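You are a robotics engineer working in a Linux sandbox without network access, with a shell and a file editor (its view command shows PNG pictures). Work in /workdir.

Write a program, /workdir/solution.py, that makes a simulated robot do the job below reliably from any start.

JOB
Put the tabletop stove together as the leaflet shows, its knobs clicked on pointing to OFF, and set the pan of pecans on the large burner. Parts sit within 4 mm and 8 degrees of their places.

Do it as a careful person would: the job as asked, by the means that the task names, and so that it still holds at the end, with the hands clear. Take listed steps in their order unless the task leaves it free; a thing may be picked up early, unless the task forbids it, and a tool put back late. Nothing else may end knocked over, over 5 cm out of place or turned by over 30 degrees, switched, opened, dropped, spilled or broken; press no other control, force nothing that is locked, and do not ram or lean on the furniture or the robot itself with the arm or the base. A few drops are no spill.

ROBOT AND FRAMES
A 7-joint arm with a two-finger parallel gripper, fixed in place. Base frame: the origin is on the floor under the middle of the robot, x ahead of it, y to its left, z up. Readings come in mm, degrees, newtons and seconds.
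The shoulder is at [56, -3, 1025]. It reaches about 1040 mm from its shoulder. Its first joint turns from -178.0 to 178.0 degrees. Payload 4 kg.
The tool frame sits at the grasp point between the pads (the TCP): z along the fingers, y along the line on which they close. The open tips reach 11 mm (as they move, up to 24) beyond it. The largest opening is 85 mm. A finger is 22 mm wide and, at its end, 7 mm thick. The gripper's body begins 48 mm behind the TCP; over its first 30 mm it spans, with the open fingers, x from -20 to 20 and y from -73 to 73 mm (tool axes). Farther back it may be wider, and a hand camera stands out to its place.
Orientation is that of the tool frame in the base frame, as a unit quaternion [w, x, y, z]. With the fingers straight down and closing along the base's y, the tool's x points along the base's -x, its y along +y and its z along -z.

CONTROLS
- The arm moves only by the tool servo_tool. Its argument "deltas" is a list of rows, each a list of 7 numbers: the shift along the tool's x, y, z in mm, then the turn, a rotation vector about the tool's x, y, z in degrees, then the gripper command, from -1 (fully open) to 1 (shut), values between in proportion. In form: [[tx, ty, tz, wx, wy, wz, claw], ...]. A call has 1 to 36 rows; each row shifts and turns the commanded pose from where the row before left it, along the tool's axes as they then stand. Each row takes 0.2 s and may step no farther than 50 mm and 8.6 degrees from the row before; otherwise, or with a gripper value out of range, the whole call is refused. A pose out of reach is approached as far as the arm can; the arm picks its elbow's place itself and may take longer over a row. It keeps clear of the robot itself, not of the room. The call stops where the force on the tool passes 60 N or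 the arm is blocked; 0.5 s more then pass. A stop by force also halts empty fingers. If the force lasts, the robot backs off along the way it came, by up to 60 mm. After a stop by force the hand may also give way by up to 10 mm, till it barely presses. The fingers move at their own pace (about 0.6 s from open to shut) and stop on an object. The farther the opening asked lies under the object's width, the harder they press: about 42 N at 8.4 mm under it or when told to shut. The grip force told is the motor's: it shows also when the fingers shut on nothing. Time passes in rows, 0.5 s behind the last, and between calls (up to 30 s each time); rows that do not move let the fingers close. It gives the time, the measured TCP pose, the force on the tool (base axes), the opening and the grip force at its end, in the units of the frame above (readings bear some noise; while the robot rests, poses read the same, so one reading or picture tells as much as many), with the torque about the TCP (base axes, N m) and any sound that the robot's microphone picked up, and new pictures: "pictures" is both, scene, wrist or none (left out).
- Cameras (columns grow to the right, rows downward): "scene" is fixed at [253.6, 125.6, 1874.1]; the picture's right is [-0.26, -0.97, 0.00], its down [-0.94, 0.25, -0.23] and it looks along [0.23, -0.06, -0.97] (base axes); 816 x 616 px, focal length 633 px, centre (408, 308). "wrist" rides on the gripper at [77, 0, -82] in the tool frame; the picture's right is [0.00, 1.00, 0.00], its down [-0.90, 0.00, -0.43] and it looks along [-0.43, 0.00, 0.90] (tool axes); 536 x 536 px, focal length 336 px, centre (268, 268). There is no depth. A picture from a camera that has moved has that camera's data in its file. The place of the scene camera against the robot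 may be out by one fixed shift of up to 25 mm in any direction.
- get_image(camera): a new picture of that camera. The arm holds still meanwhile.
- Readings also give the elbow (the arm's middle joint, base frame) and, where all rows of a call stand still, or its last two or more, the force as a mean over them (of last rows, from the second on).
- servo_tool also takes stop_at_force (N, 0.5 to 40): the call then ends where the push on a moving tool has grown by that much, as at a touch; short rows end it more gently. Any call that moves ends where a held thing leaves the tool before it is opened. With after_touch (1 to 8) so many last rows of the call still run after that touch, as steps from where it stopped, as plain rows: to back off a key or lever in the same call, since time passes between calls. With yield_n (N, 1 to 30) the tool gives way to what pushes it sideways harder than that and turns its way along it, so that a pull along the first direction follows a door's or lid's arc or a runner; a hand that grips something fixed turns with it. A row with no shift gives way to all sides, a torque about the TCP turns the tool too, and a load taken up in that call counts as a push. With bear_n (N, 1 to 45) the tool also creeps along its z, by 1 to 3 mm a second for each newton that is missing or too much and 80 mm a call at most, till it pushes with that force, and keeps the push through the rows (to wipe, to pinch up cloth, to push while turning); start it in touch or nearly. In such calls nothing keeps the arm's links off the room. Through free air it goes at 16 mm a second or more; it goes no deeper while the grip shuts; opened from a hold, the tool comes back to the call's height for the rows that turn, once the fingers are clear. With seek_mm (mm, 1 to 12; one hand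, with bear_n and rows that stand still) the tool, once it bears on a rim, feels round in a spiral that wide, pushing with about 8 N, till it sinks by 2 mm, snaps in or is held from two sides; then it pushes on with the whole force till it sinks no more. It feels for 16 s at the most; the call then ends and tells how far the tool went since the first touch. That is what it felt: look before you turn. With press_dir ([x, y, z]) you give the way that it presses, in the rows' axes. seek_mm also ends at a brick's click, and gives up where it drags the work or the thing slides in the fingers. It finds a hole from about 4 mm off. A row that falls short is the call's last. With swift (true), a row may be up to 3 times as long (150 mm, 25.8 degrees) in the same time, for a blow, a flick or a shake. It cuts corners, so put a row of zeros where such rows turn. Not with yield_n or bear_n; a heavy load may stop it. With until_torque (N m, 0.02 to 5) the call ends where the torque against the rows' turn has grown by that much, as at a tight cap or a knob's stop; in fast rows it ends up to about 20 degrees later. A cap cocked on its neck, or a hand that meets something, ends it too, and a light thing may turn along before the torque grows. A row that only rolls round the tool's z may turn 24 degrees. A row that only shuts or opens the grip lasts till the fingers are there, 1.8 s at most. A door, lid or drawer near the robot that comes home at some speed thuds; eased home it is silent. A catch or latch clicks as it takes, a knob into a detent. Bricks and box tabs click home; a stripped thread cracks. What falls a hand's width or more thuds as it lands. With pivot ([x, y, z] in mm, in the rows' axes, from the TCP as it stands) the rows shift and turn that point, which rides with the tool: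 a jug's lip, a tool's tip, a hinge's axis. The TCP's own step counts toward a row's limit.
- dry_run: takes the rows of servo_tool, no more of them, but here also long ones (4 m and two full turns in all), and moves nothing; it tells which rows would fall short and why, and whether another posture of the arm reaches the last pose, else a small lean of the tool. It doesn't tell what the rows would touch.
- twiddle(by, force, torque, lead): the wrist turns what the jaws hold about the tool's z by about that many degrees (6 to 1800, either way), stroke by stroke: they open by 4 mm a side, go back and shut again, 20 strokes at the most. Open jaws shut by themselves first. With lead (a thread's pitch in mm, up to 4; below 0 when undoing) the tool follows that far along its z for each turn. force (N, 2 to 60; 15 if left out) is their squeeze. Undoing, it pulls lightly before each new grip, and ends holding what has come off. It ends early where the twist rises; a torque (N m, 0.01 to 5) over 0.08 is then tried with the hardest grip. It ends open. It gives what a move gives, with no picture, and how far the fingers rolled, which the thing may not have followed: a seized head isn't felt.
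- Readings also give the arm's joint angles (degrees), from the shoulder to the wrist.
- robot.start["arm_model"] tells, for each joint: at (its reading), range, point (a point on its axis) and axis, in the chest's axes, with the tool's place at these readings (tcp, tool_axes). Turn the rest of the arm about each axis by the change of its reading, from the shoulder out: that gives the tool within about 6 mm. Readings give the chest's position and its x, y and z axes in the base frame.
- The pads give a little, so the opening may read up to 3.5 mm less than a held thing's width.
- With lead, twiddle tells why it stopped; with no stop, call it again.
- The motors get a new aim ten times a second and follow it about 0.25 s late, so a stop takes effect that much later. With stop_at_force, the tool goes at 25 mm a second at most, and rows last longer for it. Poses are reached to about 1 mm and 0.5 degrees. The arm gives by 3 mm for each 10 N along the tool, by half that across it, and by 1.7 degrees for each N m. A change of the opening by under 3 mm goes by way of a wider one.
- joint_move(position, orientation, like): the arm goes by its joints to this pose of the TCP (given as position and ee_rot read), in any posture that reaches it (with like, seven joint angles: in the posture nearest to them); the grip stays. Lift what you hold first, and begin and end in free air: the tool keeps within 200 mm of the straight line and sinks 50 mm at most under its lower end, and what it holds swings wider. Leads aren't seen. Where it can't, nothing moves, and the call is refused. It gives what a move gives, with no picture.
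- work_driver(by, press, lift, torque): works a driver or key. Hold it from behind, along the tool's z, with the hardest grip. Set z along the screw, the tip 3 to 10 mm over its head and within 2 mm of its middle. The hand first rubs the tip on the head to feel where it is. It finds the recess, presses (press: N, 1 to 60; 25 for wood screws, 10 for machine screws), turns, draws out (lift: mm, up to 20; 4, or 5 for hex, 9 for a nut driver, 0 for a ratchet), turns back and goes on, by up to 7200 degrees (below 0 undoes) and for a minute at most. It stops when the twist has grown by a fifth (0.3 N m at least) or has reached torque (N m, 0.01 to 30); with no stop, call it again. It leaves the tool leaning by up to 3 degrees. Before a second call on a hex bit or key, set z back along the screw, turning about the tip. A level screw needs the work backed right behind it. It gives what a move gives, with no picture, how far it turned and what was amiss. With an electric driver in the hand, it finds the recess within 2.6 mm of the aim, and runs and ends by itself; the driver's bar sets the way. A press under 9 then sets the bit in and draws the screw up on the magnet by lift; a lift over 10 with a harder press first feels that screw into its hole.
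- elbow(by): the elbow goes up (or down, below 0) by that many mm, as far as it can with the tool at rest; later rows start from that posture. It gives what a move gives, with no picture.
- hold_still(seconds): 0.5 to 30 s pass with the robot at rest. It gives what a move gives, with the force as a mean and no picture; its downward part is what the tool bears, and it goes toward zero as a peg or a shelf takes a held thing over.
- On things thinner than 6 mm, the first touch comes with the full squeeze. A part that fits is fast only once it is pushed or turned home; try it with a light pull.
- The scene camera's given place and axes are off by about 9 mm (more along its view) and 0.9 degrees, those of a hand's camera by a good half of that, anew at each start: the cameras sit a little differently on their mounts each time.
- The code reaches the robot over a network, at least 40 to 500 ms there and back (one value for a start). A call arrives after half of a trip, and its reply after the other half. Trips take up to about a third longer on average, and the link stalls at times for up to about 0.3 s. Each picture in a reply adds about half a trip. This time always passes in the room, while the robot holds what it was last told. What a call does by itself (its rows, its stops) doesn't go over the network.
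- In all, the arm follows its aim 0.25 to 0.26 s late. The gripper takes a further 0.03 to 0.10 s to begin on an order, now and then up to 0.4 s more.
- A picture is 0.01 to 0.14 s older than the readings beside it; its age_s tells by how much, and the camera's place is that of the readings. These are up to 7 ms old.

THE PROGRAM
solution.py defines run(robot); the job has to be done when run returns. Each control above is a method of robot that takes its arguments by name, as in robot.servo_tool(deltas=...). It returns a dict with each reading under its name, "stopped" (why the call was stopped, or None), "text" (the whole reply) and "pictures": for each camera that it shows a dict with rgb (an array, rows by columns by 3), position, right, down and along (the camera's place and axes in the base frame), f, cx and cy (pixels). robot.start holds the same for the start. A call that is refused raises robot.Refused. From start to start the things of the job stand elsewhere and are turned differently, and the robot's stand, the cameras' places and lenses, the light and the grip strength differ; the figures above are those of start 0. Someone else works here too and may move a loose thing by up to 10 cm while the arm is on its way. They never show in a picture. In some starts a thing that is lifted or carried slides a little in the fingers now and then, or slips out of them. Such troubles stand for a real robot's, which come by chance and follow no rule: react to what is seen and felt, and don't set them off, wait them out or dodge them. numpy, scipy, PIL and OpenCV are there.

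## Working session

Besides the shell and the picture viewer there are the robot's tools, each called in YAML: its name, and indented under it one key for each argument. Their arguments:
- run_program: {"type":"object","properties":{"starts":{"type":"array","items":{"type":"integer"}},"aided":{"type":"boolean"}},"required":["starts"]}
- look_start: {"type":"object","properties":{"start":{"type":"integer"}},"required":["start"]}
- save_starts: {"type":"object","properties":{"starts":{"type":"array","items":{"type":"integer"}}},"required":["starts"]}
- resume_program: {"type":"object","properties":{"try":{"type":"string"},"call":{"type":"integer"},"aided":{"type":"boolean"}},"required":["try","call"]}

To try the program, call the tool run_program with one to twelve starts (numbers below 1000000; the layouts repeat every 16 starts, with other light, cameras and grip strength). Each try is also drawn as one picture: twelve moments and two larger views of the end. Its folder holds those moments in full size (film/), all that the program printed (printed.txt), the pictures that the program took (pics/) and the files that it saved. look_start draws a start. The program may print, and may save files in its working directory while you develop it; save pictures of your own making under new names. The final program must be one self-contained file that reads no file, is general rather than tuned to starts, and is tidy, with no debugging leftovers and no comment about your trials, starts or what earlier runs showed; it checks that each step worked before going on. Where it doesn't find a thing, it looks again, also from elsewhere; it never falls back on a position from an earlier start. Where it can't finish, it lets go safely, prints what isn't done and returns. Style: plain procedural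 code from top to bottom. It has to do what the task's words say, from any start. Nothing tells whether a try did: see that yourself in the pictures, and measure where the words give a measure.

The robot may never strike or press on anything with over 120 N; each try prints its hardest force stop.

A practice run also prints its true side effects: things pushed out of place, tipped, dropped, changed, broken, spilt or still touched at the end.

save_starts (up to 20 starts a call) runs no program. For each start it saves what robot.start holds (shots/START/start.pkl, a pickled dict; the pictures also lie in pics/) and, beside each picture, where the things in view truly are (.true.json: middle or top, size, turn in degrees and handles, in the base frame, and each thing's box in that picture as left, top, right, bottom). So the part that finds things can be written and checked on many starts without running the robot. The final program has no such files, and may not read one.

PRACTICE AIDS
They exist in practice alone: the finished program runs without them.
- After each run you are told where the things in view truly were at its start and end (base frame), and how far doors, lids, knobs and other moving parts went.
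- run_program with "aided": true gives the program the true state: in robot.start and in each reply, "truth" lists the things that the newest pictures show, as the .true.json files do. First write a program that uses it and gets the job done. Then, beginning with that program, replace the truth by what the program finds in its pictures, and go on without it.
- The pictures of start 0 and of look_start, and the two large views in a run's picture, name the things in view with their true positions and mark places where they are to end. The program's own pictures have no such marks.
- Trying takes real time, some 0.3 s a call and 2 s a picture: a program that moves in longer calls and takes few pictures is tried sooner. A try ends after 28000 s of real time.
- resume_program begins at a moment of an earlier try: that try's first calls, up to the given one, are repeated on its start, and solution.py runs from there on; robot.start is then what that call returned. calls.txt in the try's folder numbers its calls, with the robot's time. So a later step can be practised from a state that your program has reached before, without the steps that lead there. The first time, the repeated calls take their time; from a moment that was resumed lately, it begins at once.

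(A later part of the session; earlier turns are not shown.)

```bash
cd /workdir && ls && cat src/a_shapes.py
```

```text
lib0.py
mos.py
pics
runs
shots
solution.py
src
start0
t1.py
t2.py
t3.py
t4.py
t5.py
t6.py
vis0.py
w
"""Puts the tabletop stove together and sets the pan of pecans on the large burner.

All seeing is done with the hand camera. It is first calibrated on the stove; the parts are
then found by colour and outline and located by fitting their edges. Lengths are in mm and
angles in degrees. A pose is a 4x4 matrix in the base frame unless it says otherwise.
"""
from types import SimpleNamespace

import cv2
import numpy as np
from scipy.spatial.transform import Rotation


class Stuck(Exception):
    """The job cannot be carried on."""


# ---------------------------------------------------------------- poses

def pose(at=(0, 0, 0), yaw=0.0):
    c, s = np.cos(np.radians(yaw)), np.sin(np.radians(yaw))
    return np.array([[c, -s, 0, at[0]], [s, c, 0, at[1]], [0, 0, 1, at[2]], [0, 0, 0, 1.0]])


def twist(shift=(0, 0, 0), turn=(0, 0, 0)):
    result = pose(shift)
    result[:3, :3] = cv2.Rodrigues(np.radians(np.array(turn, float)))[0]
    return result


def raised(place, height):
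    return pose((0, 0, height)) @ place


def apply(place, points):
    return np.asarray(points, float) @ place[:3, :3].T + place[:3, 3]


def inverse(place):
    return np.linalg.inv(place)


def heading(place):
    return np.degrees(np.arctan2(place[1, 0], place[0, 0]))


def lean(place):
    return np.degrees(np.arccos(np.clip(place[2, 2], -1, 1)))


def apart(one, other):
    return np.linalg.norm(one[:2, 3] - other[:2, 3])


def wrap(angle, period=360.0):
    return (angle + period / 2) % period - period / 2


def ray(angle):
    angle = np.radians(angle)
    return np.stack([np.cos(angle), np.sin(angle), 0 * angle], -1)


def unit(vectors):
    return vectors / (np.linalg.norm(vectors, axis=-1, keepdims=True) + 1e-12)


UP = np.array([0.0, 0.0, 1.0])
DOWNWARD = np.diag([1.0, -1.0, -1.0, 1.0])


def hand_pose(at, yaw, pitch=0.0, roll=0.0):
    """Fingers down, the camera on the side of yaw; pitch tips the fingers toward that side."""
    return pose(at, yaw) @ DOWNWARD @ twist(turn=(roll, 0, 0)) @ twist(turn=(0, pitch, 0))


# ---------------------------------------------------------------- shapes
# A solid is an upright box with rounded corners: (x, y, half x, half y, radius, foot, top).
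# An edge is a row of: point, direction, the normals of its two faces, whether it also shows
# as a crease, and whether the thing is darker (1) than what lies beyond it.

def drum(radius, foot, top, x=0.0, y=0.0):
    return (x, y, 0, 0, radius, foot, top)


def block(x0, x1, y0, y1, foot, top):
    return ((x0 + x1) / 2, (y0 + y1) / 2, abs(x1 - x0) / 2, abs(y1 - y0) / 2, 0, foot, top)


def edge_rows(points, along, face, other_face, crease, dark):
    columns = [np.broadcast_to(v, points.shape) for v in (points, along, face, other_face)]
    return np.hstack(columns + [np.tile([crease, dark], (len(points), 1))]).astype(float)


def turned_edges(profile, creases=(), dark=0, count=72, at=(0, 0, 0)):
    """Edges of a round body; its (radius, height) profile runs up the outside, then inward."""
    out = ray(np.arange(count) * 360.0 / count)
    steps = unit(np.diff(np.array(profile, float), axis=0))
    faces = [out * dz - UP * dr for dr, dz in steps]
    return np.vstack([edge_rows(at + out * r + UP * z, np.cross(UP, out), faces[i], faces[i + 1],
                                i + 1 in creases, dark)
                      for i, (r, z) in enumerate(profile[1:-1])])


def bar_edges(start, end, corners, count, dark=1):
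    """Long edges of a bar whose section has these (sideways, upward) corners, anticlockwise."""
    start, end, corners = np.array(start, float), np.array(end, float), np.array(corners, float)
    along = unit(end - start)
    side = unit(np.cross(UP, along))
    up = np.cross(along, side)
    steps = unit(np.roll(corners, -1, axis=0) - corners)
    faces = [side * dv - up * du for du, dv in steps]
    return np.vstack([edge_rows(np.linspace(start, end, count) + side * u + up * v, along,
                                faces[i - 1], faces[i], False, dark)
                      for i, (u, v) in enumerate(corners)])


def moved_edges(edges, place):
    result = edges.copy()
    result[:, :12] = (edges[:, :12].reshape(-1, 3) @ place[:3, :3].T).reshape(-1, 12)
    result[:, :3] += place[:3, 3]
    return result


def shape(name, solids, edges, **more):
    return SimpleNamespace(name=name, solids=np.array(solids, float), edges=edges, **more)


# A part's frame lies under its middle, x toward its notch, pointer or handle. Further fields:
# colour, radius, level: how it looks from above, and at what height;
# width, tips: where the fingers take it; period: the turn after which it is the same (0: any);
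# seat: its foot above the stove's top; entry: how far above that it may first touch.

def base_shape(size, r):
    flange = turned_edges([(0, 8), (r + 12, 8), (r + 12, 11), (0, 11)], [2])[72:]
    collar = turned_edges([(r, 11), (r, 26), (r - 7.5, 26), (r - 9, 24.5)], [1, 2])
    return shape(size + " burner base", [drum(11, 0, 8), drum(r + 12, 8, 11), drum(r, 11, 26)],
                 np.vstack([flange, collar]), family="base", colour="grey", radius=r + 12,
                 level=11, width=2 * r, tips=13, period=360, seat=0, entry=20)


def ring_shape(size, r):
    edges = turned_edges([(0, 6), (r, 6), (r, 18), (r - 7.5, 18), (r - 9, 16.5)], [2, 3])
    return shape(size + " flame ring", [drum(r - 10, 0, 6), drum(r, 6, 18)], edges,
                 family="ring", colour="gold", radius=r, level=15, width=2 * r, tips=7,
                 period=0, seat=20, entry=6)


def cap_shape(size, r):
    edges = turned_edges([(0, 6.3), (r, 6.3), (r, 13.4), (0, 15)], [2], dark=1)
    return shape(size + " burner cap", [drum(r - 11, 0, 6), drum(r, 6, 14)], edges,
                 family="cap", colour="grey", radius=r, level=11, width=2 * r, tips=5,
                 period=0, seat=32, entry=6)


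def knob_shape():
    profile = [(0, 0), (18.9, 0), (18.9, 17), (17.4, 22.6), (15.5, 24), (0, 24)]
    return shape("knob", [drum(19, 0, 17), drum(15.5, 17, 24)],
                 turned_edges(profile, [4], dark=1), family="knob", colour="grey", radius=19,
                 level=13, width=38, tips=5, period=360, seat=3, entry=15)


def grate_shape():
    bar = [(-4.7, -5), (4.7, -5), (4.7, 5), (-4.7, 5)]
    prong = [(-3.8, -3.7), (3.8, -3.7), (3.8, 3.7), (-3.8, 3.7)]
    side = np.vstack([bar_edges((74.1, -64, 36), (74.1, -10, 36), bar, 12),
                      bar_edges((74.1, 10, 36), (74.1, 64, 36), bar, 12),
                      bar_edges((33, 0, 53.2), (66, 0, 53.2), prong, 10)])
    solids = []
    for s in (1, -1):
        solids += [block(69 * s, 79 * s, -79, 79, 31, 41), block(-79, 79, 69 * s, 79 * s, 31, 41),
                   block(30 * s, 79 * s, -4, 4, 49, 58), block(-4, 4, 30 * s, 79 * s, 49, 58),
                   drum(4, 0, 31, 74 * s, 74), drum(4, 0, 31, 74 * s, -74)]
    edges = np.vstack([moved_edges(side, pose(yaw=a)) for a in (0, 90, 180, 270)])
    return shape("grate", solids, edges, family="grate", colour="grey", radius=105, level=37,
                 width=49, tips=47.5, period=90, seat=0, entry=5)


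def pan_shape():
    bowl = turned_edges([(0, 0), (64.5, 0), (70.5, 61.5), (66, 62), (60, 4)], [2, 3], 0, 120)
    handle = bar_edges((95, 0, 60), (180, 0, 72.5), 8.6 * ray(np.arange(0, 360, 15))[:, :2], 16, 0)
    solids = [drum(64.5, 0, 30), drum(67.5, 30, 62), block(70, 130, -9, 9, 48, 73),
              block(130, 187, -9, 9, 56, 82)]
    return shape("pan", solids, np.vstack([bowl, handle]), family="pan", colour="dim", radius=70,
                 level=62, width=5, tips=37, period=360, seat=58, entry=0)


# The stove's frame lies in the middle of its top, x away from the knobs, y toward LARGE.
STOVE_HEIGHT = 66.0
BURNER_X, STEM_X = 40.0, -97.0
SIDE_Y = {"large": 100.0, "small": -100.0}
PIN_OFFSET = {"large": 36.0, "small": 29.0}
HANDLE_HEADING = 60.0


def stove_shape():
    rim = [edge_rows(np.linspace(-1, 1, 40)[:, None] * length * ray(a + 90) + reach * ray(a),
                     ray(a + 90), ray(a), UP, True, 0)
           for a, reach, length in ((0, 139, 190), (90, 199, 130), (180, 139, 190), (270, 199, 130))]
    marks, solids = [], [block(-140, 140, -200, 200, -STOVE_HEIGHT, 0)]
    for size, y in SIDE_Y.items():
        for dx, dy in ((74, 74), (74, -74), (-74, 74), (-74, -74)):
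            marks.append(turned_edges([(0, 0), (10.3, 0), (10.3, 4.8), (6.2, 4.8), (6.2, 0)],
                                      dark=1, count=32, at=(BURNER_X + dx, y + dy, 0)))
            solids.append(drum(10.3, 0, 4.8, BURNER_X + dx, y + dy))
        marks.append(turned_edges([(0, 0), (9.9, 0), (9.9, 2.9), (0, 2.9)], dark=1, count=32,
                                  at=(STEM_X, y, 0)))
        solids += [drum(20, 0, 8, BURNER_X, y), drum(2.5, 0, 28, BURNER_X - PIN_OFFSET[size], y),
                   drum(3, 0, 18, STEM_X, y)]
    return shape("stove", solids, np.vstack(marks), family="stove", rim=np.vstack(rim))


def leaflet_shape():
    """The frame lies in the middle of its front foot; the sheet leans back along x."""
    solids = [block(20 * i, 200, -212, 212, 0, min(38 * (i + 1), 267)) for i in range(7)]
    return shape("leaflet", solids, None, family="leaflet")


STOVE, LEAFLET, GRATE, KNOB, PAN = (stove_shape(), leaflet_shape(), grate_shape(), knob_shape(),
                                    pan_shape())
STEPS = [(base_shape("large", 29), "large"), (base_shape("small", 22), "small"),
         (ring_shape("large", 29), "large"), (ring_shape("small", 22), "small"),
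         (cap_shape("large", 30), "large"), (cap_shape("small", 23), "small"),
         (GRATE, "large"), (GRATE, "small"), (KNOB, "large"), (KNOB, "small"), (PAN, "large")]


def tip_reach(opening):
    """How far the fingertips stand beyond the TCP."""
    return np.interp(opening, [0, 17, 30, 42, 55, 68, 85], [24, 24.2, 23.5, 22.2, 19.9, 16.4, 11])


def finger_solids(opening):
    tip, solids = tip_reach(opening), [block(-22, 22, -66, 66, -80, -48)]
    for s in (1, -1):
        y = s * opening / 2
        solids += [block(-11, 11, y, y + 7.5 * s, tip - 12, tip),
                   block(-11, 11, y, y + 13 * s, tip - 38, tip - 12),
                   block(-14, 14, y + 2 * s, y + 24 * s, tip - 45, tip - 33),
                   block(-20, 20, y + 2 * s, y + 33 * s, tip - 80, tip - 42)]
    return np.array(solids)


WRIST_SOLIDS = np.array([drum(40, -140, -75), drum(47, -330, -140),
                         block(60, 104, -17, 17, -120, -68), block(-62, -37, -20, 20, -140, -86),
                         block(38, 82, -48, 48, -168, -128)])


def side_gap(points, solids):
    """Distance of each point from each solid as seen from above; below zero inside."""
    over = np.abs(points[..., :2] - solids[:, :2]) - solids[:, 2:4]
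    outside = np.linalg.norm(np.maximum(over, 0), axis=-1)
    return outside + np.minimum(over.max(-1), 0) - solids[:, 4]


def skin(solids, spacing):
    """Points on the sides of solids."""
    points = []
    for x, y, hx, hy, radius, foot, top in solids:
        if radius:
            loop = radius * ray(np.linspace(0, 360, int(6.3 * radius / spacing) + 5))
        else:
            corners = np.array([(hx, hy, 0), (-hx, hy, 0), (-hx, -hy, 0), (hx, -hy, 0)])
            loop = np.vstack([np.linspace(a, b, int(np.linalg.norm(a - b) / spacing) + 2)[1:]
                              for a, b in zip(corners, np.roll(corners, -1, axis=0))])
        points += [loop + (x, y, z) for z in np.linspace(foot, top, int((top - foot) / 30) + 2)]
    return np.vstack(points)


def hidden(points, eye, solids, place, margin):
    """Which of the points the solids, grown by the margin, hide from the eye."""
    back = inverse(place)
    points, eye = apply(back, points), apply(back, eye)
    sight = eye - points
    rise = np.where(np.abs(sight[:, 2:]) < 1e-6, 1e-6, sight[:, 2:])
    ends = [(level - points[:, 2:]) / rise for level in (solids[:, 5] - margin, solids[:, 6] + margin)]
    first, last = np.maximum(np.minimum(*ends), 0), np.minimum(np.maximum(*ends), 1)
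    covered = np.zeros(first.shape, bool)
    for share in np.linspace(0, 1, 6):
        step = first + share * (last - first)
        covered |= side_gap(points[:, None] + step[..., None] * sight[:, None], solids) < margin
    return (covered & (last > first)).any(1)
```

```bash
cd /workdir && cat src/b_see.py
```

```text
# ---------------------------------------------------------------- pictures

CELL = 2.0


def ramp(value, low, high):
    return np.clip((value - low) / (high - low), 0, 1).astype(np.float32)


def make_view(job, picture):
    """A picture with its camera, its colour classes and the part that the fingers leave free."""
    given = pose(picture["position"])
    axes = np.array([picture["right"], picture["down"], picture["along"]], float).T
    given[:3, :3] = Rotation.from_matrix(axes).as_matrix()
    rgb = cv2.GaussianBlur(np.asarray(picture["rgb"], np.float32), (0, 0), 0.7)
    view = SimpleNamespace(given=given, camera=given @ job.mount, f=picture["f"], rgb=rgb,
                           centre=np.array([picture["cx"], picture["cy"]]) - 0.5)
    red, green, blue = np.log(rgb + 8).transpose(2, 0, 1)
    warmth, yellow, light = red - blue, 2 * green - red - blue, rgb.mean(2)
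    wood = (warmth > 0.33) & (yellow < 0.15) & (rgb[..., 0] > 60)
    if wood.mean() > 0.25 or job.wood_warmth is None:
        job.wood_warmth = np.median(warmth[wood]) if wood.any() else 0.5
    wood_light = np.median(light[wood]) if wood.mean() > 0.02 else np.median(light)
    view.colours = {"grey": ramp(warmth / job.wood_warmth, 0.85, 0.5) * ramp(yellow, 0.35, 0.2),
                    "gold": ramp(yellow, 0.15, 0.45) * ramp(warmth, 0.1, 0.3),
                    "dim": ramp(light / wood_light, 0.9, 0.6),
                    "pecan": ramp(red - green - 0.7 * job.wood_warmth, 0.05, 0.2)}
    view.colours["pale"] = view.colours["grey"] * ramp(light / wood_light, 0.6, 0.9)

    height, width = light.shape
    grid = np.stack(np.meshgrid(np.arange(1.5, width, 4), np.arange(1.5, height, 4)), -1)
    far = np.dstack([(grid - view.centre) / view.f, np.ones(grid.shape[:2])]) * 160
    covered = hidden(apply(view.camera, far.reshape(-1, 3)), view.camera[:3, 3],
                     finger_solids(job.opening), job.hand, 1.5 if job.calibrated else 8)
    view.free = cv2.resize((~covered).reshape(grid.shape[:2]).astype(np.float32), (width, height))
    view.free[[0, 1, 2, -3, -2, -1]] = view.free[:, [0, 1, 2, -3, -2, -1]] = 0
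    return view


def project(view, points):
    local = (points - view.camera[:3, 3]) @ view.camera[:3, :3]
    return local[..., :2] / np.maximum(local[..., 2:], 1.0) * view.f + view.centre


def sample(image, pixels):
    flat = np.clip(pixels, -9, 9999).astype(np.float32).reshape(-1, pixels.shape[-2], 2)
    values = cv2.remap(image, flat, None, cv2.INTER_LINEAR)
    return values.reshape(pixels.shape[:-1] + image.shape[2:])


def in_sight(view, points, things, own=None):
    """Which points are in the picture and hidden neither by the fingers nor by things."""
    seen = sample(view.free, project(view, points)) > 0.9
    for thing in things:
        if thing.pose is not None and seen.any():
            index = np.flatnonzero(seen)
            margin = -0.7 if thing is own or thing.shape is STOVE else 1.5
            seen[index] = ~hidden(points[index], view.camera[:3, 3], thing.shape.solids,
                                  thing.pose, margin)
    return seen


def visible_edges(view, thing, things, edges=None):
    """The thing's edge points that should show: in its own frame, with direction, outward
    normal and, on an outline, whether the thing is the darker side."""
    edges = thing.shape.edges if edges is None else edges
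    sight = apply(inverse(thing.pose), view.camera[:3, 3]) - edges[:, :3]
    front = [(edges[:, i:i + 3] * sight).sum(1) > 0 for i in (6, 9)]
    outline = front[0] != front[1]
    keep = outline | (front[0] & (edges[:, 12] > 0))
    if keep.any():
        others = [other for other in things if other is not thing]
        keep[keep] = in_sight(view, apply(thing.pose, edges[keep, :3]), others + [thing], thing)
    edges, outline = edges[keep], outline[keep]
    return edges[:, :3], edges[:, 3:6], edges[:, 6:9] + edges[:, 9:12], edges[:, 13] * outline


def edge_normals(view, place, points, along, outward):
    pixels = project(view, apply(place, points))
    across = unit(project(view, apply(place, points + 0.01 * along)) - pixels)[:, ::-1] * (1, -1)
    out = project(view, apply(place, points + 0.01 * outward)) - pixels
    return pixels, across * np.sign((out * across).sum(1, keepdims=True))


def find_edges(view, pixels, across, dark, reach):
    """How far across each edge point the picture's edge lies, and whether there is one."""
    steps = np.arange(-reach - 1, reach + 1.01, 0.5)
    line = pixels[:, None] + across[:, None] * steps[:, None]
    aside = across[:, None, ::-1] * (1, -1)
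    profile = sum(sample(view.rgb, line + k * aside) for k in (-1, 0, 1)) / 3
    change = profile[:, 2:] - profile[:, :-2]
    strength = np.sqrt((change ** 2).mean(2)) * (dark[:, None] * change[..., 0] >= 0)
    steps = steps[1:-1]
    best = np.argmax((strength * np.exp(-0.35 * (steps / reach) ** 2))[:, 1:-1], 1) + 1
    before, peak, after = (strength[np.arange(len(best)), best + k] for k in (-1, 0, 1))
    fine = np.clip(0.5 * (before - after) / np.minimum(before - 2 * peak + after, -1e-6), -1, 1)
    return steps[best] + 0.5 * fine, (peak >= before) & (peak >= after) & (peak > 2.0)


def fit_edges(views, thing, things, slack, reaches, axes=None, edges=None, mount_slack=None):
    """Moves the thing until its edges lie on those of the pictures; gives the share that do.

    slack: the likely error along and about the three axes, which pass through the thing.
    With mount_slack the camera's place on the hand is fitted too."""
    axes = np.eye(3) if axes is None else axes
    slack = np.concatenate([slack, [1e-4] * 6 if mount_slack is None else mount_slack])
    stiffness, total, share = np.diag(1 / slack ** 2), np.zeros(12), 0.0
    for reach in reaches:
        slopes, errors, count = [], [], 0
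        pivot = apply(thing.pose, (0, 0, getattr(thing.shape, "level", 0)))
        for view in views:
            points, along, outward, dark = visible_edges(view, thing, things, edges)
            if len(points) < 4:
                continue
            pixels, across = edge_normals(view, thing.pose, points, along, outward)
            offset, found = find_edges(view, pixels, across, dark, reach)
            points = apply(thing.pose, points)
            local = apply(inverse(view.camera), points)
            slant = (across * local[:, :2]).sum(1) / local[:, 2]
            gain = np.column_stack([across, -slant]) * view.f / local[:, 2:]
            push = gain @ view.camera[:3, :3].T
            slope = np.hstack([push @ axes, np.radians(np.cross(points - pivot, push) @ axes),
                               -gain, -np.radians(np.cross(local, gain))])
            slopes.append(slope[found])
            errors.append(offset[found])
            count += len(points)
        if count < 20:
            return 0.0
        slopes, errors, step = np.vstack(slopes), np.concatenate(errors), np.zeros(12)
        for width in np.geomspace(reach / 2, max(0.35, reach / 8), 6):
            weight = 1 / (1 + ((errors - slopes @ step) / width) ** 2)
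            step = np.linalg.solve(slopes.T @ (slopes * weight[:, None]) + stiffness,
                                   slopes.T @ (weight * errors) - stiffness @ total)
        total += step
        thing.pose = twist(pivot + axes @ step[:3], axes @ step[3:6]) @ pose(-pivot) @ thing.pose
        if mount_slack is not None:
            for view in views:
                view.camera = view.camera @ twist(step[6:9], step[9:])
        share = (np.abs(errors - slopes @ step) < 0.8).sum() / count
    return share


def best_poses(view, thing, things, places, count=1):
    """Of these poses, the ones at which the thing's edges meet the most contrast."""
    points, along, outward, dark = visible_edges(view, thing, things)
    if len(points) < 12:
        return [thing.pose]
    across = edge_normals(view, thing.pose, points, along, outward)[1]
    places = np.array(places)
    pixels = project(view, points @ places[:, :3, :3].transpose(0, 2, 1) + places[:, None, :3, 3])
    aside = across[:, ::-1] * (1, -1)
    over, beside = (sample(view.rgb, pixels + 1.2 * v) - sample(view.rgb, pixels - 1.2 * v)
                    for v in (across, aside))
    strength = np.abs(over).mean(2) * (dark * over[..., 0] >= 0) - np.abs(beside).mean(2)
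    score = np.tanh(np.maximum(strength, 0) / 20).mean(1)
    return list(places[np.argsort(-score)[:count]])


def turn_of_mark(view, thing, things):
    """Turns a base, knob or pan about its axis to its notch, pointer or handle, and gives
    the mark's contrast (0 where it does not show)."""
    family, radius = thing.shape.family, thing.shape.radius
    if family == "base":
        image, mark, flank = -view.rgb[..., 2], (-3, -1.5, 0, 1.5, 3), (-7, -5.2, 5.2, 7)
        line = np.linspace((radius - 9.5, 0, 11), (radius - 2, 0, 11), 6)
    elif family == "knob":
        image, mark, flank = view.rgb[..., 2], (-1, 0, 1), (-4, -2.8, 2.8, 4)
        line = np.linspace((4, 0, 24), (14, 0, 24), 8)
    else:
        image, mark, flank = 100 * view.colours["pale"], (-5, 0, 5), (-16, -13, 13, 16)
        line = np.linspace((95, 0, 60), (180, 0, 72.5), 12)
    angles = np.arange(0, 360.0)
    strip = (line[:, None] + np.outer(mark + flank, (0, 1, 0))).reshape(-1, 3)
    points = np.array([apply(thing.pose @ pose(yaw=a), strip) for a in angles])
    others = [t for t in things if t is not thing] + [thing] * (family == "base")
    seen = in_sight(view, points.reshape(-1, 3)[::1 if family != "base" else 1], others, thing) \
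        if len(points.reshape(-1, 3)) < 32000 else None
    seen = seen.reshape(len(angles), len(line), -1).all(2)
    values = sample(np.ascontiguousarray(image), project(view, points)).reshape(seen.shape + (-1,))
    middle, sides = values[..., :len(mark)].mean(2), values[..., len(mark):]
    sides = sides.reshape(seen.shape + (2, -1)).mean(3)
    enough = seen.sum(1) >= len(line) / 3
    both, mean = ((((middle - side) * seen).sum(1) / np.maximum(seen.sum(1), 1) * enough)
                  for side in (sides.max(2), sides.mean(2)))
    best = int(np.argmax(both))
    near = best + np.arange(-12, 13)
    weight = np.maximum(mean[near % 360] - 0.5 * mean[best], 0)
    if both[best] <= 0 or not enough[near[weight > 0].min() % 360 - 1] \
            or not enough[(near[weight > 0].max() + 1) % 360]:
        return 0.0, 0.0
    return (near * weight).sum() / weight.sum(), both[best]


# ---------------------------------------------------------------- finding things

def plan_view(view, colour, level, area, things):
    """A colour class laid out on a level plane: its values and where they are known."""
    x, y = np.meshgrid(np.arange(area[0], area[1], CELL), np.arange(area[2], area[3], CELL),
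                       indexing="ij")
    points = np.dstack([x, y, np.full(x.shape, level)])
    pixels = project(view, points)
    known = sample(view.free, pixels) > 0.9
    coarse = points[1::4, 1::4]
    clear = np.ones(coarse.shape[:2], bool)
    for thing in things:
        clear &= ~hidden(coarse.reshape(-1, 3), view.camera[:3, 3], thing.shape.solids, thing.pose,
                         2).reshape(clear.shape)
    known &= cv2.resize(clear.astype(np.float32), x.shape[::-1]) > 0.9
    return sample(view.colours[colour], pixels) * known, known.astype(np.float32), points


def match(values, known, inside, outside):
    """At every place: the mean under the inside pattern less that under the outside one."""
    means = []
    for pattern in (inside, outside):
        kernel = pattern.astype(np.float32) / pattern.sum()
        cover = cv2.filter2D(known, -1, kernel, borderType=cv2.BORDER_CONSTANT)
        total = cv2.filter2D(values, -1, kernel, borderType=cv2.BORDER_CONSTANT)
        means.append(np.where(cover > 0.45, total / np.maximum(cover, 0.45), np.nan))
    return np.nan_to_num(means[0] - means[1], nan=-1)


def pattern_grid(half, yaw):
    steps = np.arange(-(half // CELL), half // CELL + 1) * CELL
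    x, y = np.meshgrid(steps, steps, indexing="ij")
    return apply(pose(yaw=-yaw), np.dstack([x, y, 0 * x]))[..., :2].transpose(2, 0, 1)


def patterns(form, yaw):
    """Where, seen from above, a thing has its colour and where the table must show."""
    if form is STOVE:
        x, y = np.abs(pattern_grid(270, yaw))
        gap = np.maximum(x - 140, y - 200)
        return (gap < 0) & (gap > -25), (gap > 0) & (gap < 14)
    if form is LEAFLET:
        x, y = pattern_grid(240, yaw)
        return (x > 0) & (x < 30) & (abs(y) < 210), \
            ((x < 0) & (x > -14) & (abs(y) < 210)) | ((abs(x - 8) < 14) & (abs(abs(y) - 228) < 10))
    x, y = pattern_grid(form.radius + 16, yaw)
    if form is GRATE:
        gap = np.abs(np.maximum(abs(x), abs(y)) - 74)
        return gap < 4, (gap > 11) & (gap < 17)
    gap = np.hypot(x, y) - form.radius
    return (gap < -1) & (gap > -14), (gap > 3) & (gap < 10)


def peaks(layout, form, yaws, count, foot):
    """The best places for a shape in a plan view, as (score, pose)."""
    values, known, points = layout
    scores = np.array([match(values, known, *patterns(form, yaw)) for yaw in yaws])
    score, found = scores.max(0), []
    for _ in range(count):
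        spot = np.unravel_index(np.argmax(score), score.shape)
        if score[spot] < 0.3:
            break
        found.append((score[spot], pose((*points[spot][:2], foot), yaws[scores[:, *spot].argmax()])))
        score[np.linalg.norm(points - points[spot], axis=2) < 40] = -1
    return found
```

```bash
cd /workdir && cat lib0.py && cat vis0.py && ls runs/* | head -100
```

```text
import numpy as np, cv2, pickle, os
from scipy.spatial.transform import Rotation as Ro
np.set_printoptions(precision=2,suppress=True,linewidth=200)
S={}
def rot_of(r):
    q=r['ee_rot']; return Ro.from_quat([q[1],q[2],q[3],q[0]]).as_matrix()
def tool(yaw,pitch=0,roll=0):
    a=np.radians(yaw)
    R=np.array([[np.cos(a),np.sin(a),0],[np.sin(a),-np.cos(a),0],[0,0,-1]])
    return R@Ro.from_euler('y',pitch,degrees=True).as_matrix()@Ro.from_euler('x',roll,degrees=True).as_matrix()
def init(robot):
    S['robot']=robot; S['last']=robot.start; S['grip']=-1; S['log']=[]
    R=rot_of(robot.start); p=robot.start['position']
    az=np.degrees(np.arctan2(p[1],p[0]-60)); y=np.degrees(np.arctan2(R[1,0],R[0,0]))
    j=robot.start['joint angles'][6]
    S['yaw']=y+360*round((az+j-y)/360); S['pitch']=np.degrees(np.arcsin(-R[2,0]*-1)); S['roll']=0
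def move(p,yaw=None,pitch=0,roll=0,step=45,grip=None,hold=0,**kw):
    r=S['last']; p0=np.array(r['position']); R0=rot_of(r); p=np.array(p,float)
    if yaw is None: yaw=S['yaw']
    if grip is not None: S['grip']=grip
    n=int(max(1,np.ceil(np.linalg.norm(p-p0)/step),np.ceil(np.linalg.norm([yaw-S['yaw'],pitch-S['pitch'],roll-S['roll']])/8)))
    rows=[]; pc,Rc=p0,R0
    for i in range(1,n+1):
        u=i/n; pi=p0+(p-p0)*u; Ri=tool(S['yaw']+(yaw-S['yaw'])*u,S['pitch']+(pitch-S['pitch'])*u,S['roll']+(roll-S['roll'])*u)
        w=Ro.from_matrix(Rc.T@Ri).as_rotvec(degrees=True)
        if np.linalg.norm(w)>8.5: w*=8.5/np.linalg.norm(w); Ri=Rc@Ro.from_rotvec(w,degrees=True).as_matrix()
        rows.append([*(Rc.T@(pi-pc)),*w,S['grip']]); pc,Rc=pi,Ri
    rows+=[[0,0,0,0,0,0,S['grip']]]*hold
    rows=[[float(v) for v in x] for x in rows]
    while rows:
        k=dict(kw) if len(rows)<=36 else {}
        r=S['robot'].servo_tool(deltas=rows[:36],**k); rows=rows[36:]
    S.update(last=r,yaw=yaw,pitch=pitch,roll=roll)
    print('move',p,round(yaw,1),'err',np.array(r['position'])-p,Ro.from_matrix(tool(yaw,pitch,roll).T@rot_of(r)).as_rotvec(degrees=True),'F',r['contact_force'],'op',r['opening'],r['stopped'],r['joint angles'])
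    return r
def snap(cam='wrist',tag=''):
    r=S['robot'].get_image(camera=cam)
    S['log'].append(dict(tag=tag,pic=r['pictures'][cam],position=S['last']['position'],ee_rot=S['last']['ee_rot'],truth=r.get('truth'),opening=S['last']['opening']))
    return r
def view(c,d,yaw,tilt=0,tag=''):
    R=tool(yaw,25.5-tilt)
    along=R@np.array([-.43,0,.903]); cam=np.array(c)-along*d
    move(cam-R@np.array([77,0,-82]),yaw,25.5-tilt,hold=2)
    return snap(tag=tag)
def dump(): pickle.dump(S['log'],open('log.pkl','wb'))
import numpy as np, cv2, pickle
from scipy.spatial.transform import Rotation as Ro
from scipy.ndimage import map_coordinates
np.set_printoptions(precision=2,suppress=True,linewidth=200)
def camera(pic,fix):
    A=np.array([pic['right'],pic['down'],pic['along']],float)
    u,_,vt=np.linalg.svd(A); A=u@vt
    return dict(o=np.array(pic['position'])+A.T@fix[:3],A=Ro.from_rotvec(fix[3:6],degrees=True).as_matrix()@A,f=pic['f']+(fix[6] if len(fix)>6 else 0),c=np.array([pic['cx'],pic['cy']])-.5,k=fix[7] if len(fix)>7 else 0)
def project(cam,P):
    q=(P-cam['o'])@cam['A'].T; n=q[...,:2]/np.maximum(q[...,2:],1)
    return n*cam['f']*(1+cam['k']*.01*(n**2).sum(-1,keepdims=True))+cam['c']
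def rz(a):
    a=np.radians(a); return np.array([[np.cos(a),-np.sin(a),0],[np.sin(a),np.cos(a),0],[0,0,1]])
def find_edges(g,uv,nrm,pol,k):
    s=np.arange(-k-1,k+1.01,.5); t=np.stack([-nrm[:,1],nrm[:,0]],1)
    prof=0
    for o in(-.7,0,.7):
        q=uv[:,None]+nrm[:,None]*s[:,None]+t[:,None]*o
        prof=prof+map_coordinates(g,[q[...,1],q[...,0]],order=1,mode='nearest')/3
    d=prof[:,2:]-prof[:,:-2]; d=np.where(pol[:,None]==0,abs(d),d*pol[:,None]); s=s[1:-1]
    i=np.argmax(d[:,1:-1]*np.exp(-.5*(s[1:-1]/(1.2*k))**2),1)+1; r=np.arange(len(i))
    a,b,c=d[r,i-1],d[r,i],d[r,i+1]
    off=s[i]+.5*np.clip(.5*(a-c)/np.minimum(a-2*b+c,-1e-6),-1,1)
    return off,np.where((b>=a)&(b>=c),b,0)
def fit(model,x0,pics,searches,prior=None,thr=4,draw=None):
    """model(x,i)->(cam,P,Pout,pol). Topology must not depend on x other than through the frozen x"""
    x=np.array(x0,float); G=[cv2.GaussianBlur(p['rgb'].astype(np.float32).mean(2),(0,0),.6) for p in pics]
    for k in searches:
        Js,rs,ws=[],[],[]; keep=[]
        for i,g in enumerate(G):
            cam,P,T,N,pol=model(x,i,x)
            uv=project(cam,P); t=project(cam,P+.01*T)-uv; t/=np.linalg.norm(t,axis=1,keepdims=True)+1e-12
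            n=np.stack([t[:,1],-t[:,0]],1); n*=np.sign(((project(cam,P+.01*N)-uv)*n).sum(1))[:,None]
            ok=(uv>4).all(1)&(uv<531).all(1)&~((uv[:,1]>312)&(abs(uv[:,0]-268)>98))&(uv[:,1]<480)
            off,st=find_edges(g,uv,n,pol,k); ok&=st>thr
            J=[]
            for j in range(len(x)):
                y=x.copy(); y[j]+=.01; c2,P2,*_=model(y,i,x); J.append(((project(c2,P2)-uv)*n).sum(1)/.01)
            Js.append(np.array(J).T[ok]); rs.append(off[ok]); keep.append((uv,uv+n*off[:,None],ok))
        J=np.vstack(Js); r=np.concatenate(rs); dx=np.zeros(len(x))
        W=np.diag(1/np.array(prior if prior is not None else [100]*len(x),float)**2)
        for it in range(8):
            e=r-J@dx; w=1/(1+(e/max(.3,k/4/(1+it/3)))**2)
            dx=np.linalg.solve(J.T@(J*w[:,None])+W,J.T@(w*r)-W@(x-x0))
        x=x+dx
    print('n',len(r),'mad',np.median(abs(e)).round(3),'per view',[round(float(np.median(abs(q))),2) for q in rs])
    if draw:
        from mos import mosaic
        ims=[]
        for p,(uv,ed,ok) in zip(pics,keep):
            lo=np.clip(uv.min(0)-15,0,535).astype(int); hi=np.clip(uv.max(0)+15,0,535).astype(int); s=draw[1]/max(hi-lo)
            im=cv2.resize(p['rgb'][lo[1]:hi[1],lo[0]:hi[0],::-1],None,fx=s,fy=s,interpolation=cv2.INTER_CUBIC)
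            for q in uv: cv2.circle(im,tuple(int(v) for v in((q-lo+.5)*s-.5)*8),7,(0,0,255),-1,cv2.LINE_AA,3)
            ims.append(im)
        cv2.imwrite(draw[0],mosaic(ims,draw[2]))
    return x
def circle(c,r,z,o,side,pol,n=40):
    """side: +1 part facing the camera, -1 far part, 0 all; o camera in the part's frame"""
    a=np.arange(n)*2*np.pi/n; N=np.stack([np.cos(a),np.sin(a),0*a],1)
    P=np.array([c[0],c[1],z])+r*N; T=np.stack([-np.sin(a),np.cos(a),0*a],1)
    return P,T,N,np.full(n,pol),N
runs/002_start2:
pics

runs/003_start6:
calls.txt
film
film.png
log.pkl
pics
printed.txt
solution.py

runs/004_start7:
calls.txt
film
film.png
log.pkl
pics
printed.txt
solution.py

runs/005_start9:
calls.txt
film
film.png
log.pkl
pics
printed.txt
solution.py

runs/006_start5:
calls.txt
film
film.png
log.pkl
pics
printed.txt
solution.py

runs/007_start5:
calls.txt
film
film.png
printed.txt
solution.py
```

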